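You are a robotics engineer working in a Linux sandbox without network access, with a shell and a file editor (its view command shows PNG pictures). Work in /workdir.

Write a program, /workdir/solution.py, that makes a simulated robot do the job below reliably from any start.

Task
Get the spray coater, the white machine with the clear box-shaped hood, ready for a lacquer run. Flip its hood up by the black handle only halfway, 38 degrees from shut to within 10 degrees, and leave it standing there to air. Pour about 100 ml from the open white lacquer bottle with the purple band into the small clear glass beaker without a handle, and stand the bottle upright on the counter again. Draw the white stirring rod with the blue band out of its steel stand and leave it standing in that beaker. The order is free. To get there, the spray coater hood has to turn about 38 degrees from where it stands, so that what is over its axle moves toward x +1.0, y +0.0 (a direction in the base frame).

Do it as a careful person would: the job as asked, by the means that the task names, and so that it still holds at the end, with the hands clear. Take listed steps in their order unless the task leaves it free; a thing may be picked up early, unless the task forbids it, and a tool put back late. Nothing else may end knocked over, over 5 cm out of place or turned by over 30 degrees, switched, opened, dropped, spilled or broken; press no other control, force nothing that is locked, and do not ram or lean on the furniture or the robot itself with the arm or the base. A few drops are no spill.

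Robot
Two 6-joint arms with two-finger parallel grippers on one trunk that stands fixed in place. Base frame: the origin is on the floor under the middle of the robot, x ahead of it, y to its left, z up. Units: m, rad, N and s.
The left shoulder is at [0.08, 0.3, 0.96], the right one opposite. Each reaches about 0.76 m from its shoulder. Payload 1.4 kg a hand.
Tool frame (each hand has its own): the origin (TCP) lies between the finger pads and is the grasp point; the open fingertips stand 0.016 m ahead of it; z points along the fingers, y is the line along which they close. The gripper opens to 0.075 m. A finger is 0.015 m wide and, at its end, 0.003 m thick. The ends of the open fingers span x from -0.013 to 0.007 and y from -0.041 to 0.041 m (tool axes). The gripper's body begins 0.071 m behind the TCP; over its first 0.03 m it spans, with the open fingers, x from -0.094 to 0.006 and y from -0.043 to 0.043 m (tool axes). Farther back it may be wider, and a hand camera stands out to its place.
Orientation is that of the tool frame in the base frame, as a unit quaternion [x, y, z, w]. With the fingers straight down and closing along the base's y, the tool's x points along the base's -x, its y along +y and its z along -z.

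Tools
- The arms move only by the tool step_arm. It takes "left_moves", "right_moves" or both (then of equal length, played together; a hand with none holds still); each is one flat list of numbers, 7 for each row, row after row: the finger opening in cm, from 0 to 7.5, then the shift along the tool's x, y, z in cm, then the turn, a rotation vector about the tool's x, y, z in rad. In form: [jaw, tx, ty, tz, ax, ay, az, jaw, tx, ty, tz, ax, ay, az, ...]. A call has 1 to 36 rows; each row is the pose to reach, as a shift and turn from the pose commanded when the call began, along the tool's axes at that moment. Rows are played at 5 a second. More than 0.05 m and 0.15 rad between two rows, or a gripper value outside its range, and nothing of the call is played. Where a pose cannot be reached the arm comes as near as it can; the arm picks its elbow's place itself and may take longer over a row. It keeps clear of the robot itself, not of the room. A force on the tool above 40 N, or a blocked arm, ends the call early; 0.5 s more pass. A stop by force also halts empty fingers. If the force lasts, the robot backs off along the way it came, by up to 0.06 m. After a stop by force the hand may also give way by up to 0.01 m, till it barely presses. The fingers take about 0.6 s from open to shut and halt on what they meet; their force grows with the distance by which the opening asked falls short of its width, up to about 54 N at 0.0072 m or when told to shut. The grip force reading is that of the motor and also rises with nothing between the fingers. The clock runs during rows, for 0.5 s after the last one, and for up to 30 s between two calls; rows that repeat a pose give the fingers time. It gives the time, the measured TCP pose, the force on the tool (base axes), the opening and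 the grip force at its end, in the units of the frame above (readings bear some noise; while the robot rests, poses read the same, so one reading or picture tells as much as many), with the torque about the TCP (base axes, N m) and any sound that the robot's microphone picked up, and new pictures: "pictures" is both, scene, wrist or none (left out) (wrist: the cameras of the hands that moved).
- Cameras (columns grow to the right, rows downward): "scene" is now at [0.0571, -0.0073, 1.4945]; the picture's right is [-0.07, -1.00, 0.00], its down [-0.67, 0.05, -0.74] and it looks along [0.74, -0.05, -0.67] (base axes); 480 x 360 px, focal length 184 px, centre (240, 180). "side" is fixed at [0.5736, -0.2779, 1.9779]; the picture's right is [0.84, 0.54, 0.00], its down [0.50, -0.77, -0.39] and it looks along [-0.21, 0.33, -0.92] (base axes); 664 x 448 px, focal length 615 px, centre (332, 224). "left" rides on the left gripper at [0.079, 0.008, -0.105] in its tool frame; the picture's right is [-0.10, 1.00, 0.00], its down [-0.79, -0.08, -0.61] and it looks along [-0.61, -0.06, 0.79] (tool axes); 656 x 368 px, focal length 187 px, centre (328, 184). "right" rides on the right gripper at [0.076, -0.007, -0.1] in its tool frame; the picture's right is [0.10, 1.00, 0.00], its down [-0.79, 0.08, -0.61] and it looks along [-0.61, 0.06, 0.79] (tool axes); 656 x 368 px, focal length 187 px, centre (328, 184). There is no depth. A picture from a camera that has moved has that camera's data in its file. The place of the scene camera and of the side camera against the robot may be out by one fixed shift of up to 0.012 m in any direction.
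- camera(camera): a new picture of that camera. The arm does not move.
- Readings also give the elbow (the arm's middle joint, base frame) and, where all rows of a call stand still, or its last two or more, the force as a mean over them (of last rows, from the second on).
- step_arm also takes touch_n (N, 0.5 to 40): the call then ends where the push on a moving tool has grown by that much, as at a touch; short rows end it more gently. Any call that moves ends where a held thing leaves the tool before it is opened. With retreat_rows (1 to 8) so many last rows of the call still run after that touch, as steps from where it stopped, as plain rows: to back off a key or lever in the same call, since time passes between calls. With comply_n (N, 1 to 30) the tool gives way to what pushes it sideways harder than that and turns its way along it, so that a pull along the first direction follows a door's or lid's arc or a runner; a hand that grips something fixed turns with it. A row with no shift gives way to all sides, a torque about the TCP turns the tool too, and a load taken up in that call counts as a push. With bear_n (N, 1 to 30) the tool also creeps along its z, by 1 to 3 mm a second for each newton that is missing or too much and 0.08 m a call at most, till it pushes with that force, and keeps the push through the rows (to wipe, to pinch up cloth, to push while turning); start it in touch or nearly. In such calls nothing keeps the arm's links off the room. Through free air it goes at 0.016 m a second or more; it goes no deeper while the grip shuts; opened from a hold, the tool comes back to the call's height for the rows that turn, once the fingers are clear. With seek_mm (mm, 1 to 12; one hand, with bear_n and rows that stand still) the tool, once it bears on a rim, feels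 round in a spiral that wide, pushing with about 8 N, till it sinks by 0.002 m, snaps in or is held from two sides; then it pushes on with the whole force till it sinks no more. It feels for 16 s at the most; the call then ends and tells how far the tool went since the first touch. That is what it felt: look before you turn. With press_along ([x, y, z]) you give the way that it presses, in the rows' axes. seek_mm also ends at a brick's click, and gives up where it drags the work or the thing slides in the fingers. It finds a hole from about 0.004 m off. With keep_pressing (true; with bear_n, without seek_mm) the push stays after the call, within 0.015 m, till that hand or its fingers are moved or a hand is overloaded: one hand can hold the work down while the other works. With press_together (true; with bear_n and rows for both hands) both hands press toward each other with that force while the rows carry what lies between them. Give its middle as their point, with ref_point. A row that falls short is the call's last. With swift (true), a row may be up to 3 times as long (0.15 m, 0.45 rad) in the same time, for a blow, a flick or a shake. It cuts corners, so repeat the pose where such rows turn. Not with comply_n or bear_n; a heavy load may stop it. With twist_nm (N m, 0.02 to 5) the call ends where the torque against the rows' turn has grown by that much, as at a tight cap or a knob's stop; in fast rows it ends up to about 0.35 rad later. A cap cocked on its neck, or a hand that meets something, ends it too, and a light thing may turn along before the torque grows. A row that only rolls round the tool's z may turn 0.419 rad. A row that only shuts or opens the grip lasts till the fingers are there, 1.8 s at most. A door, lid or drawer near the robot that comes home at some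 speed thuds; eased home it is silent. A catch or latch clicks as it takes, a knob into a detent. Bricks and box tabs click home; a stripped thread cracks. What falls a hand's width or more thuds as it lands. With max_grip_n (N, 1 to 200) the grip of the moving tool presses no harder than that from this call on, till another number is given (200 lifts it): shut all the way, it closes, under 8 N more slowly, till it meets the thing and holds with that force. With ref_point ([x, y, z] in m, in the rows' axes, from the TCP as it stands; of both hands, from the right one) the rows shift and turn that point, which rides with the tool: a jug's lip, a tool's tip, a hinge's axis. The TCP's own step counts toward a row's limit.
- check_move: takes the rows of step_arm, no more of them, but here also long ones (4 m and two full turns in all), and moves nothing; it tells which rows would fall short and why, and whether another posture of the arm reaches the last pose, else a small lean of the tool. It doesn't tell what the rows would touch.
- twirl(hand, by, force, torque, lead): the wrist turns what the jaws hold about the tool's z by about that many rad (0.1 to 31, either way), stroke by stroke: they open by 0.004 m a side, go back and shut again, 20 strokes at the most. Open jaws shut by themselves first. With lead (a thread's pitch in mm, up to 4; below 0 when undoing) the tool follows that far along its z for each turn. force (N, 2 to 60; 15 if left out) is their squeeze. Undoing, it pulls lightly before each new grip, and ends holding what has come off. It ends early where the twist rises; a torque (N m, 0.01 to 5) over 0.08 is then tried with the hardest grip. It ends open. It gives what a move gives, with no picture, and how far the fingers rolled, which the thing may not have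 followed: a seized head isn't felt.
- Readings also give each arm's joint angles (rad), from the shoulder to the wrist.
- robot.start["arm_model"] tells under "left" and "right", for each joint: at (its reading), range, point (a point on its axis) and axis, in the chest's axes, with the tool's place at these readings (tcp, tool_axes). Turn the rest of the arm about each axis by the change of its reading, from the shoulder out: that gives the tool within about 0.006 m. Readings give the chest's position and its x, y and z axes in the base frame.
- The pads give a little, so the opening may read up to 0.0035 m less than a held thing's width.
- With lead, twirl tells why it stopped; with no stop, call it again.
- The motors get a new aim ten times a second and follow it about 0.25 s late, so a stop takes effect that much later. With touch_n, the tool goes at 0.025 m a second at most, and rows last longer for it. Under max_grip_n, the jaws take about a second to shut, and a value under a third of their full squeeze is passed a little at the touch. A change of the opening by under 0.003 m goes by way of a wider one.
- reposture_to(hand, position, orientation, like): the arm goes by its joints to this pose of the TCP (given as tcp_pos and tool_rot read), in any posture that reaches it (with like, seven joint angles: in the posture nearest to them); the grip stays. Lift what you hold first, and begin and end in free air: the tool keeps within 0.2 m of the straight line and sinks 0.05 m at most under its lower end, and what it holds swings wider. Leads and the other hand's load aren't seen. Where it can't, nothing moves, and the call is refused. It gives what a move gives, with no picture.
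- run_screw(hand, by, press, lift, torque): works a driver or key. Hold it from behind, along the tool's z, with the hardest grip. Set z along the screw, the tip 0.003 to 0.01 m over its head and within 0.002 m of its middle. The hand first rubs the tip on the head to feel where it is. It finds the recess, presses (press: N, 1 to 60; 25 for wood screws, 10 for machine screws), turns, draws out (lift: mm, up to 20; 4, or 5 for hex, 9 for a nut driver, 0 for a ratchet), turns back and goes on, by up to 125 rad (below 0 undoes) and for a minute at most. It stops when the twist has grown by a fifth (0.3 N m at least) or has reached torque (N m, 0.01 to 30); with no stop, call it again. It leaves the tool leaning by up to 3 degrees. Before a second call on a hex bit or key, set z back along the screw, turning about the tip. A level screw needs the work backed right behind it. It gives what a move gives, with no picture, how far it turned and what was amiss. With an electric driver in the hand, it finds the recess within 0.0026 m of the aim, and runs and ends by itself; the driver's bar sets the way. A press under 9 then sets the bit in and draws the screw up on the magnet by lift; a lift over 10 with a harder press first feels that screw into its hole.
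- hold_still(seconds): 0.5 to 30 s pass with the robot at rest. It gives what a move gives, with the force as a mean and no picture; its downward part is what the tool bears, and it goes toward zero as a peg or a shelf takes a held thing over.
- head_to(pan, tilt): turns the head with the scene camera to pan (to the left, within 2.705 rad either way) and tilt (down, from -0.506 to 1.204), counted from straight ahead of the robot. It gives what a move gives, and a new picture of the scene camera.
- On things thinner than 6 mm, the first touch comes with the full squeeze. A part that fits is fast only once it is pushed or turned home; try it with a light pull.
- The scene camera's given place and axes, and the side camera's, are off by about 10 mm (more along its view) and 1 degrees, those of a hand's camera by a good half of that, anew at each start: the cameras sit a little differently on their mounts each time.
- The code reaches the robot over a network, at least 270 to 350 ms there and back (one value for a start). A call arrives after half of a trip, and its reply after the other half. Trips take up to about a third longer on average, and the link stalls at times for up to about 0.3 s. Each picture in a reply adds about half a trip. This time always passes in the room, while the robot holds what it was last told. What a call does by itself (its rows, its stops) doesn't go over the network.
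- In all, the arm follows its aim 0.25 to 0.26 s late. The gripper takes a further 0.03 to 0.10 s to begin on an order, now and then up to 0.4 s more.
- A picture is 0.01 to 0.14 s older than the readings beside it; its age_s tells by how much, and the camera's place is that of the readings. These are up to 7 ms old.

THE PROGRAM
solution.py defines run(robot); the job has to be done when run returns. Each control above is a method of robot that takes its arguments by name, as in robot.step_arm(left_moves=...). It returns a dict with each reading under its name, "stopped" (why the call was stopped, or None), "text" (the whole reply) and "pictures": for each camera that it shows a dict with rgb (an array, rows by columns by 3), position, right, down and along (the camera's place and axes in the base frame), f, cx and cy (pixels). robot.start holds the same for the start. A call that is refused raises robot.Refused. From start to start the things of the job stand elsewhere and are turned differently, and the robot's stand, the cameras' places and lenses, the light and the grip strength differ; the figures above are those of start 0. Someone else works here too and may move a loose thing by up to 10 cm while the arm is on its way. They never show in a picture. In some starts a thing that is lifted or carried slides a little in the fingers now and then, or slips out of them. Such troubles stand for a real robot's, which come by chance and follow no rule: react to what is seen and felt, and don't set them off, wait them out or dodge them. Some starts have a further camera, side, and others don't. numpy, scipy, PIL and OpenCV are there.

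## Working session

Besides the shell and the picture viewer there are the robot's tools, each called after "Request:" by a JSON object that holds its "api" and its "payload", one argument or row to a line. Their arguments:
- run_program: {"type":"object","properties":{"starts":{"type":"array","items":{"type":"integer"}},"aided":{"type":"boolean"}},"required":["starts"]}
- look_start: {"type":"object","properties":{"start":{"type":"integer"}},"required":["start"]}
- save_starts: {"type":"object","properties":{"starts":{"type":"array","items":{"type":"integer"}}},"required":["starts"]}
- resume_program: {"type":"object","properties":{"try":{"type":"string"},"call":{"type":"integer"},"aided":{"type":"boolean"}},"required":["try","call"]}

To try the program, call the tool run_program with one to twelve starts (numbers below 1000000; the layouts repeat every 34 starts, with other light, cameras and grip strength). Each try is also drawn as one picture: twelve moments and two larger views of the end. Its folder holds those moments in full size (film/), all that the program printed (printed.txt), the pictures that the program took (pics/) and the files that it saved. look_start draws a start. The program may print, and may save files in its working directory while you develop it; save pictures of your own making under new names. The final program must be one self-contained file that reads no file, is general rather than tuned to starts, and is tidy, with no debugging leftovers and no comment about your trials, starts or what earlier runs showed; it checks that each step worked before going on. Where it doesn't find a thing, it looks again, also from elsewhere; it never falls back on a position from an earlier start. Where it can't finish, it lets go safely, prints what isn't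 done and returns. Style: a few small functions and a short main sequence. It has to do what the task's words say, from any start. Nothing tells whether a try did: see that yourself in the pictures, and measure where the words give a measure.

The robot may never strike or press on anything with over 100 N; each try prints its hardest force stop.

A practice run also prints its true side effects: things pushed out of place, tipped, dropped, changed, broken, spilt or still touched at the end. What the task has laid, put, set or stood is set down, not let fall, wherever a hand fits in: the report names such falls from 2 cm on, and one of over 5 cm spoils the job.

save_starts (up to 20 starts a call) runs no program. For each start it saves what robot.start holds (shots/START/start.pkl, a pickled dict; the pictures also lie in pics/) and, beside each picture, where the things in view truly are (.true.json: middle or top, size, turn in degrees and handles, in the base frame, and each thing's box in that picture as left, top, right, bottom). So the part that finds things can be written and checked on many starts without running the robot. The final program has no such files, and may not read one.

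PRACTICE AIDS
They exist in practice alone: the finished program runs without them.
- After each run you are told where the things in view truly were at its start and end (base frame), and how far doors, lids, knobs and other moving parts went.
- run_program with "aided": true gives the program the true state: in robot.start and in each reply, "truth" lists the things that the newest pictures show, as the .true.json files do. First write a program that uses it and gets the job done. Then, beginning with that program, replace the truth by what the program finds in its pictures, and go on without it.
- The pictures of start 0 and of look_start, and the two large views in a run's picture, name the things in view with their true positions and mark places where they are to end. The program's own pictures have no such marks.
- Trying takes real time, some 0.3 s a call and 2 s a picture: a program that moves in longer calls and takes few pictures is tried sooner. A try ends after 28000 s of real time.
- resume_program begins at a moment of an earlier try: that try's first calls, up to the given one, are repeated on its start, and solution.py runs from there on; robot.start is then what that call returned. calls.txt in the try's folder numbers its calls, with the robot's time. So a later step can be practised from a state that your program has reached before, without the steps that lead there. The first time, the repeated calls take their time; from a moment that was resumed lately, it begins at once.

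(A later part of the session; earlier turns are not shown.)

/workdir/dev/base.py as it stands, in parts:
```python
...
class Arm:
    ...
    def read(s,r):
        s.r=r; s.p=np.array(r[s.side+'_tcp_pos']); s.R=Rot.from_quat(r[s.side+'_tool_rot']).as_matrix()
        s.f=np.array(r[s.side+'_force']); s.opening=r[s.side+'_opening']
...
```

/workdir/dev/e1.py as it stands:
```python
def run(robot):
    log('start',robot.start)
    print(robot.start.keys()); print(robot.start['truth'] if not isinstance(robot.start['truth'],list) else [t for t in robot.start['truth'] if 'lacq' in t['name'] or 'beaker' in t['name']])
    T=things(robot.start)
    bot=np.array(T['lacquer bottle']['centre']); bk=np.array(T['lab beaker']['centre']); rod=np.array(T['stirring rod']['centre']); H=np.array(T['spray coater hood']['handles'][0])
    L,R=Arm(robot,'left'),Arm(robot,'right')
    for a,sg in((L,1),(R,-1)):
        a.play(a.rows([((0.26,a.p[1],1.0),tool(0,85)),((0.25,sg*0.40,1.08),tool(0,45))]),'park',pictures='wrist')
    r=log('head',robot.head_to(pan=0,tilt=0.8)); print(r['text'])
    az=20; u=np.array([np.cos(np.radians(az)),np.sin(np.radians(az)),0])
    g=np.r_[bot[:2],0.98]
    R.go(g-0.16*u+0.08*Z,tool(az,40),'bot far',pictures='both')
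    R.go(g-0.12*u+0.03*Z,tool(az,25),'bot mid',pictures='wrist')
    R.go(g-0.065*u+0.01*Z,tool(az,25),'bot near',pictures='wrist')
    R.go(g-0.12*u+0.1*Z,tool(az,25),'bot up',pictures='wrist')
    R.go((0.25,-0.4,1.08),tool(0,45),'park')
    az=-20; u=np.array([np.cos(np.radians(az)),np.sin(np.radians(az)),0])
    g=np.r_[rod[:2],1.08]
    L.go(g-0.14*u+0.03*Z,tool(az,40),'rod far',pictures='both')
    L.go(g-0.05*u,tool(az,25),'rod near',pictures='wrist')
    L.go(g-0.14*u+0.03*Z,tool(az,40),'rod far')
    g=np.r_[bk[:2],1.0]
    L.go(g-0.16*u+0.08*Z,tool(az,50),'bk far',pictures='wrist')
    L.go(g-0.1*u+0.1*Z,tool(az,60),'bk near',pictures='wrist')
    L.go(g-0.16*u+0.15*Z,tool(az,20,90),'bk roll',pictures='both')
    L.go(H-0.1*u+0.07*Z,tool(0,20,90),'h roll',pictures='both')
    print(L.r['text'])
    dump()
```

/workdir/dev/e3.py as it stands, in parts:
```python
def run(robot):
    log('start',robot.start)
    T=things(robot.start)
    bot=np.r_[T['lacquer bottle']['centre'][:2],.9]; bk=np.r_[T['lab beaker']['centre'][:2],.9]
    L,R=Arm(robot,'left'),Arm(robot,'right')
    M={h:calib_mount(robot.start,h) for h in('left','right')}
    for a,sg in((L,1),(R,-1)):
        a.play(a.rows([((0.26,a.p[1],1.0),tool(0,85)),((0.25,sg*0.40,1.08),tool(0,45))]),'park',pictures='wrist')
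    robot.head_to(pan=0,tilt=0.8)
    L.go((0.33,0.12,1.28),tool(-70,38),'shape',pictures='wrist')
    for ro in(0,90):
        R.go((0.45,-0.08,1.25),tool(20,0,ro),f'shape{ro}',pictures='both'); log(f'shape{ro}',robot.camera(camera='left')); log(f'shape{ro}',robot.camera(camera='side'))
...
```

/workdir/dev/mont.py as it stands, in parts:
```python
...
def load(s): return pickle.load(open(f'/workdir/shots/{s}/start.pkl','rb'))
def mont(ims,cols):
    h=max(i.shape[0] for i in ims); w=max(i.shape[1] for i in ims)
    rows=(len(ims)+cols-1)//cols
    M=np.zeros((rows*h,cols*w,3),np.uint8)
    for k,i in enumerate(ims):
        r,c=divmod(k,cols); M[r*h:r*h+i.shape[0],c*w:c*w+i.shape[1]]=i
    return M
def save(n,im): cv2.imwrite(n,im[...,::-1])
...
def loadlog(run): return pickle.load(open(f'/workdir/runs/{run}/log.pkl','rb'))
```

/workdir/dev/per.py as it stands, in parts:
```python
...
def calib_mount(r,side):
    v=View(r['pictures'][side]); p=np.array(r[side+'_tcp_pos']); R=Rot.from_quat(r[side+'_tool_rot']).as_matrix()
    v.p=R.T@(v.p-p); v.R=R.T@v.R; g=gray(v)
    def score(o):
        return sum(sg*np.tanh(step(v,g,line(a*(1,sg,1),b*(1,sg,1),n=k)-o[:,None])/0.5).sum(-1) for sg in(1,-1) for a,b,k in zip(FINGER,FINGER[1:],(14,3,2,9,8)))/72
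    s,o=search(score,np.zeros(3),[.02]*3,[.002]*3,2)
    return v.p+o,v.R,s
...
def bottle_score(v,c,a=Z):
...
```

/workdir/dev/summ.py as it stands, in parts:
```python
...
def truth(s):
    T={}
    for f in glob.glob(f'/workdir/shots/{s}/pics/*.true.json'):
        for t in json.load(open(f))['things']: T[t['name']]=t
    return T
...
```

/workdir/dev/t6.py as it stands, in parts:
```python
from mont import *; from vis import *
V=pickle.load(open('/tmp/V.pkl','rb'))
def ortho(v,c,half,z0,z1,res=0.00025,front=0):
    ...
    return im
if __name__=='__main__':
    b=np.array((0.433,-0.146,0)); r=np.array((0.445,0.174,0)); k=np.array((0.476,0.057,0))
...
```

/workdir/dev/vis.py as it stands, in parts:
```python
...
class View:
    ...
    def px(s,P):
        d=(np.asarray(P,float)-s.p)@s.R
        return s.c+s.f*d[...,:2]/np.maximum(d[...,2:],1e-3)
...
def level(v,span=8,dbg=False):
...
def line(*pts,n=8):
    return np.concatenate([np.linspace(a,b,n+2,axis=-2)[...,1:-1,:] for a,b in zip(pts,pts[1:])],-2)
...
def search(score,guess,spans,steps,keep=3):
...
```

View /tmp/a.png

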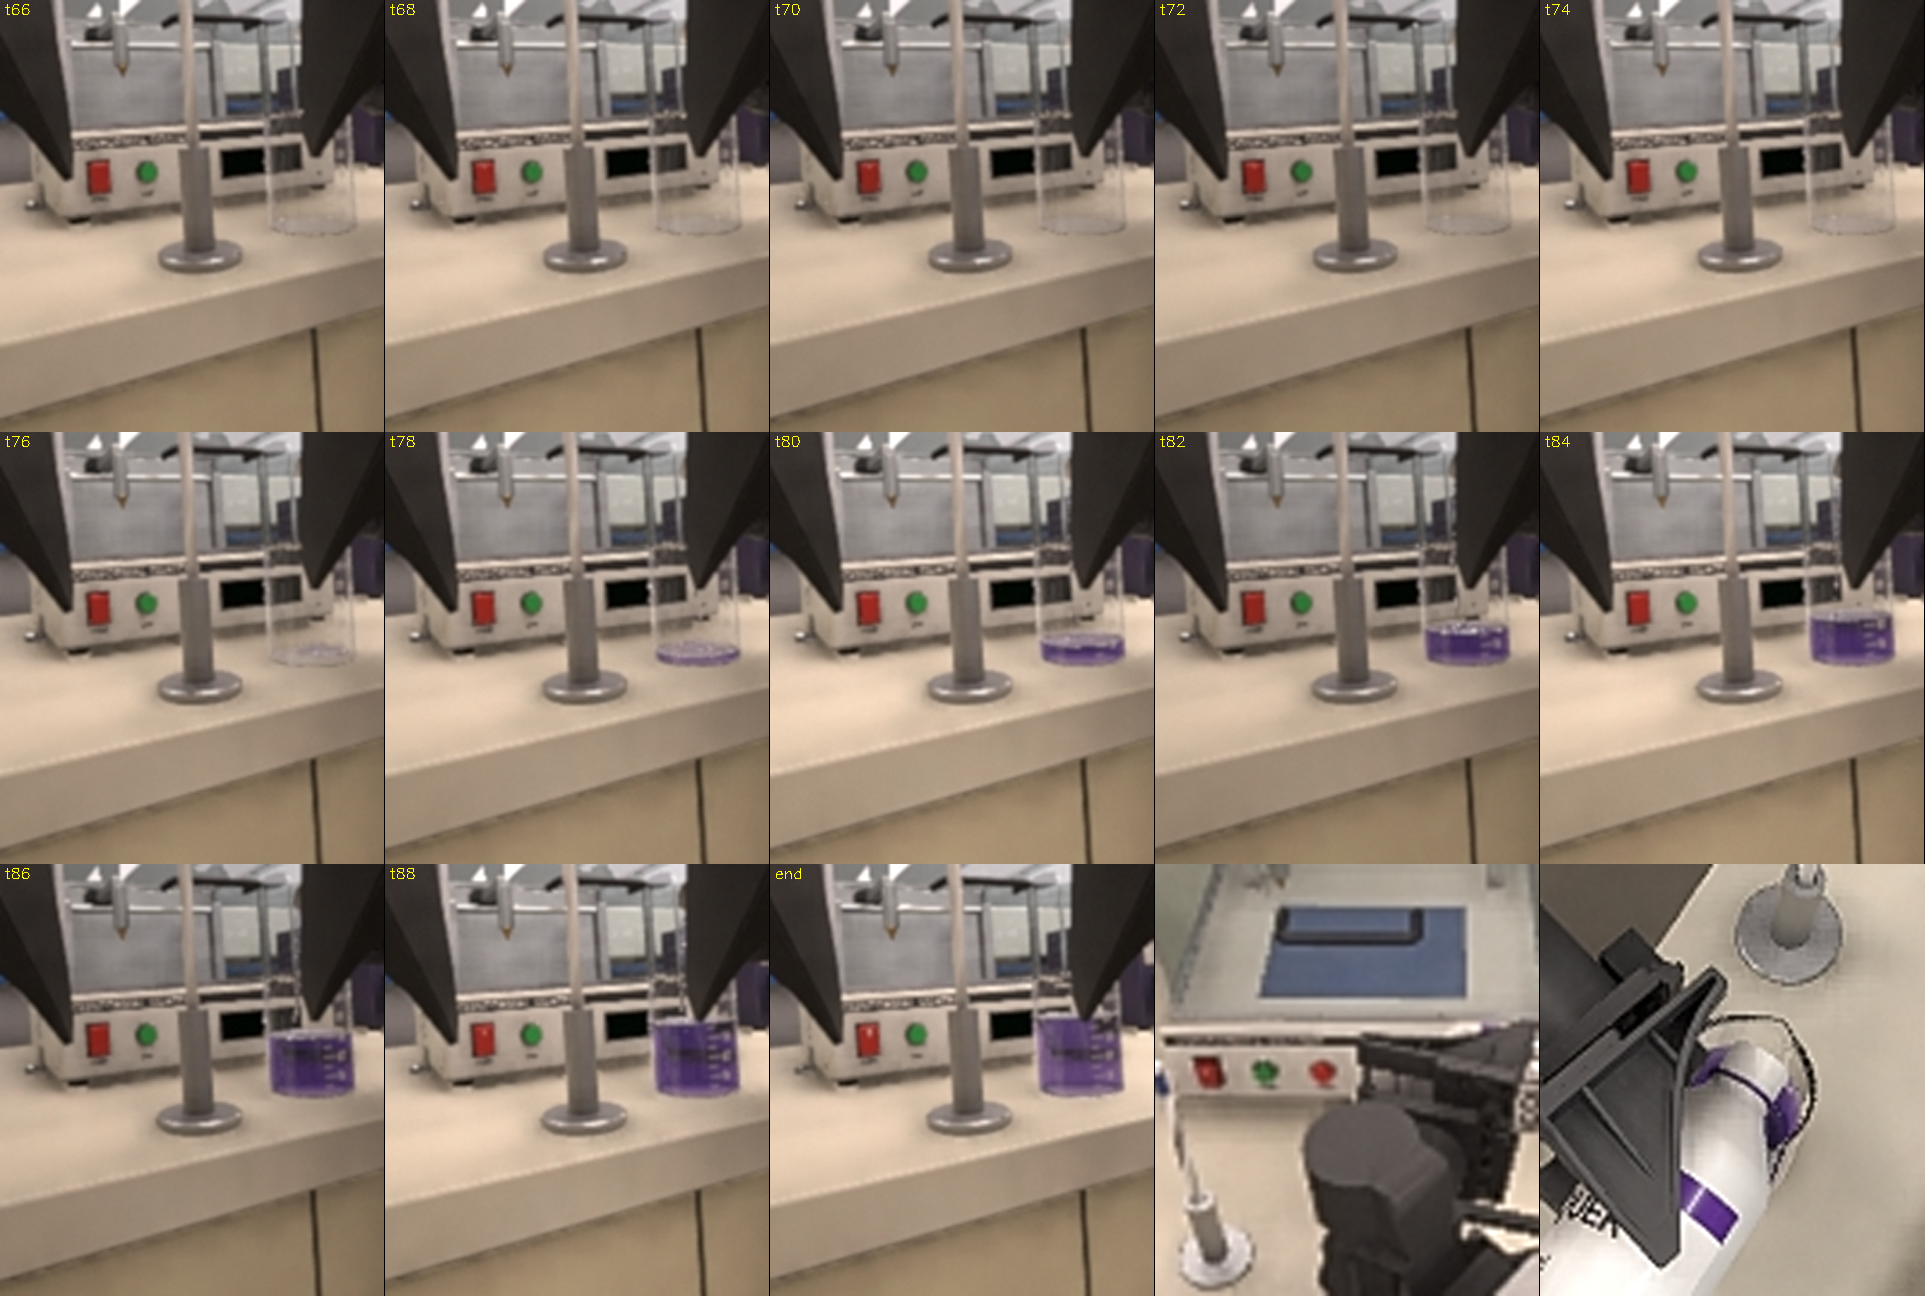

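View /tmp/b.png

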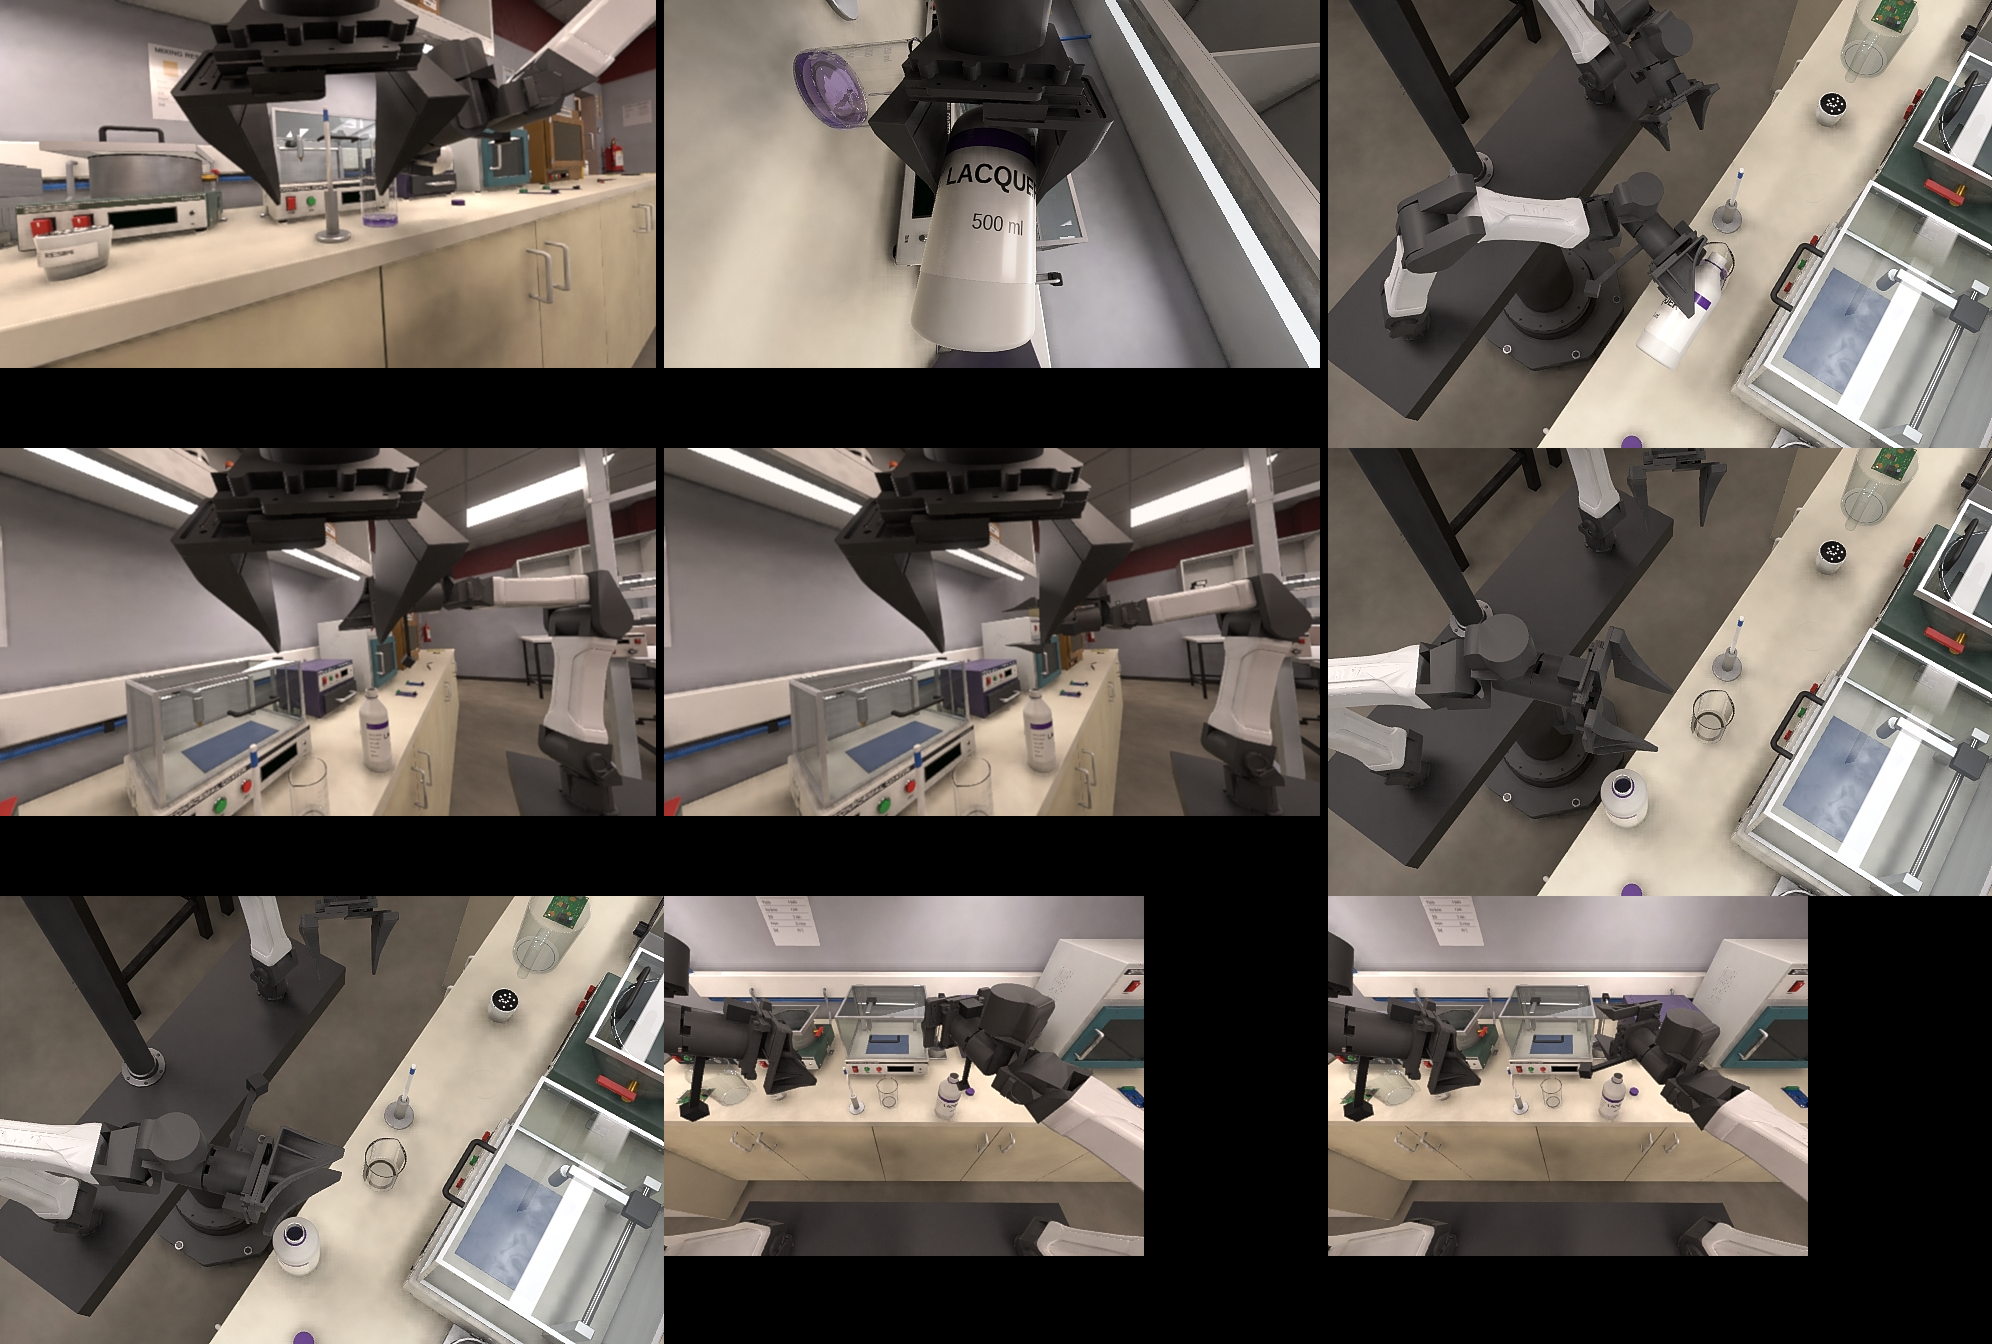

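```bash
cd /workdir/dev; sed -n 1,8p ../runs/005_start0/printed.txt | cut -c1-200; cat > t11.py <<'E'
from mont import *; from vis import *; from summ import truth
exec(open('per.py').read())
np.set_printoptions(precision=1,suppress=True,linewidth=150)
L=loadlog('005_start0')
for t,r in L:
    ex=[l for l in r['text'].split('\n') if not l.startswith(('left_','right_','chest','head','t:'))and 'allow' not in l]
    if ex: print(t,ex,[k for k in r if not k.startswith(('left_','right_','chest','head'))])
def plane(v,o,a,b,ra,rb,res=0.0005):
    A,B=np.meshgrid(np.arange(ra[0],ra[1],res*np.sign(ra[1]-ra[0])),np.arange(rb[0],rb[1],res*np.sign(rb[1]-rb[0])))
    uv=v.px(o+A[...,None]*a+B[...,None]*b).astype(np.float32)
    im=np.ascontiguousarray(cv2.remap(v.rgb,uv[...,0],uv[...,1],cv2.INTER_CUBIC))
    for t in np.arange(-1,1,0.02):
        i=int(round(abs(t-ra[0])/res))
        if min(ra)<=t<=max(ra): cv2.line(im,(i,0),(i,8),(0,255,0),1); cv2.putText(im,'%d'%round(t*1000),(i-12,20),0,.35,(0,255,0),1); im[::8,min(i,im.shape[1]-1)]=(0,255,0)
        i=int(round(abs(t-rb[0])/res))
        if min(rb)<=t<=max(rb): cv2.putText(im,'%d'%round(t*1000),(0,i+4),0,.35,(0,255,0),1); im[min(i,im.shape[0]-1),::8]=(0,255,0)
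    return im
if __name__=='__main__':
    V=pickle.load(open('/tmp/V.pkl','rb')); H=np.array([0.586,0.07,0.9])
    ims=[plane(V[k],H+dx*X,Y,Z,(.22,-.22),(.3,-.02)) for k,dx in((('rod far','left'),.019),(('rod far','left'),.035),(('bot up','right'),.019),(('head','scene'),.035))]
    save('/tmp/a.png',mont(ims,2))
    ims=[]
    for s,dz in((4,.198),(4,.268),(2,.268),(2,.075)):
        T=truth(s); v=View(load(s)['pictures']['side']); level(v); H=np.r_[T['spray coater hood']['handles'][0][:2],.9]
        b=np.r_[T['lacquer bottle']['centre'][:2],.9]; sc,c=search(lambda c:bottle_score(v,c),b,[.02,.02,.03],[.002]*3); print(sc,(b-c)*1000); v.p+=b-c
        ims.append(plane(v,H+dz*Z,Y,X,(.22,-.22),(.36,-.04)))
    save('/tmp/b.png',mont(ims,2))
E
python3 t11.py
```

```text
park         l t=3.4 p=[0.2487 0.4005 1.0793] err=[-1.3  0.5 -0.7] rerr=[0.  0.2 0.3] f=[ 1.3 -3.5 -4. ] op=0.075 gf=0.0 
park         r t=6.8 p=[ 0.2493 -0.3988  1.0788] err=[-0.7  1.2 -1.2] rerr=[ 0.1  0.6 -0.2] f=[ 0.5  2.1 -1.7] op=0.075 gf=0.1 
shape        l t=11.4 p=[0.3104 0.1921 1.2275] err=[-19.6  72.1 -52.5] rerr=[ 0.9  0.7 17.8] f=[-0.3 -0.2 -1.1] op=0.075 gf=0.0 
shape0       r t=15.2 p=[ 0.4478 -0.0812  1.2455] err=[-2.2 -1.2 -4.5] rerr=[-0.   0.7 -0. ] f=[-3.1 -1.6 -3.4] op=0.075 gf=0.0 
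shape90      r t=20.7 p=[ 0.4512 -0.0783  1.2472] err=[ 1.2  1.7 -2.8] rerr=[-0.7  0.5 -0.3] f=[3.  2.6 2.8] op=0.075 gf=0.0 
back         r t=26.5 p=[ 0.3017 -0.2496  1.1532] err=[1.7 0.4 3.2] rerr=[ 0.5 -0.5 -0. ] f=[ 1.8 -1.   4.2] op=0.075 gf=0.1 
watch        l t=28.6 p=[0.2805 0.2676 1.1003] err=[-49.5  67.6 -49.7] rerr=[ 1.   1.5 17.9] f=[ 0.1 -1.6  3.8] op=0.075 gf=0.0 
watch        l t=30.4 p=[0.3035 0.2425 0.9799] err=[-41.5  77.5 -50.1] rerr=[ 1.   1.3 17.7] f=[1.3 1.  1.8] op=0.075 gf=0.0 
shape ['left hand out of reach, approached as far as the arm can: row 10 (row 10: joint 4 at its end (1 is at the shoulder); short by 0.009 m and 0.035 rad)'] ['stopped', 'text', 't', 'left hand out of reach, approached as far as the arm can', "left joints allow a turn about the tool's z of", 'truth', 'pictures']
shape0 ['taken'] ['stopped', 'text', 'taken', 'truth', 'pictures']
shape0 ['taken'] ['stopped', 'text', 'taken', 'truth', 'pictures']
shape90 ['taken'] ['stopped', 'text', 'taken', 'truth', 'pictures']
shape90 ['taken'] ['stopped', 'text', 'taken', 'truth', 'pictures']
t66 ['taken'] ['stopped', 'text', 'taken', 'truth', 'pictures']
t68 ['taken'] ['stopped', 'text', 'taken', 'truth', 'pictures']
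t70 ['taken'] ['stopped', 'text', 'taken', 'truth', 'pictures']
t70 ['taken'] ['stopped', 'text', 'taken', 'truth', 'pictures']
t70 ['taken'] ['stopped', 'text', 'taken', 'truth', 'pictures']
t72 ['taken'] ['stopped', 'text', 'taken', 'truth', 'pictures']
t74 ['taken'] ['stopped', 'text', 'taken', 'truth', 'pictures']
t76 ['taken'] ['stopped', 'text', 'taken', 'truth', 'pictures']
t78 ['taken'] ['stopped', 'text', 'taken', 'truth', 'pictures']
t80 ['taken'] ['stopped', 'text', 'taken', 'truth', 'pictures']
t80 ['taken'] ['stopped', 'text', 'taken', 'truth', 'pictures']
t80 ['taken'] ['stopped', 'text', 'taken', 'truth', 'pictures']
t82 ['taken'] ['stopped', 'text', 'taken', 'truth', 'pictures']
t84 ['taken'] ['stopped', 'text', 'taken', 'truth', 'pictures']
t86 ['taken'] ['stopped', 'text', 'taken', 'truth', 'pictures']
t88 ['taken'] ['stopped', 'text', 'taken', 'truth', 'pictures']
t88 ['taken'] ['stopped', 'text', 'taken', 'truth', 'pictures']
t88 ['taken'] ['stopped', 'text', 'taken', 'truth', 'pictures']
end ['taken'] ['stopped', 'text', 'taken', 'truth', 'pictures']
0.38389814 [-1.1  0.5 -3.8]
0.38389814 [-1.1  0.5 -3.8]
0.26538438 [  1.8  -5.9 -13.3]
0.26538438 [  1.8  -5.9 -13.3]
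```

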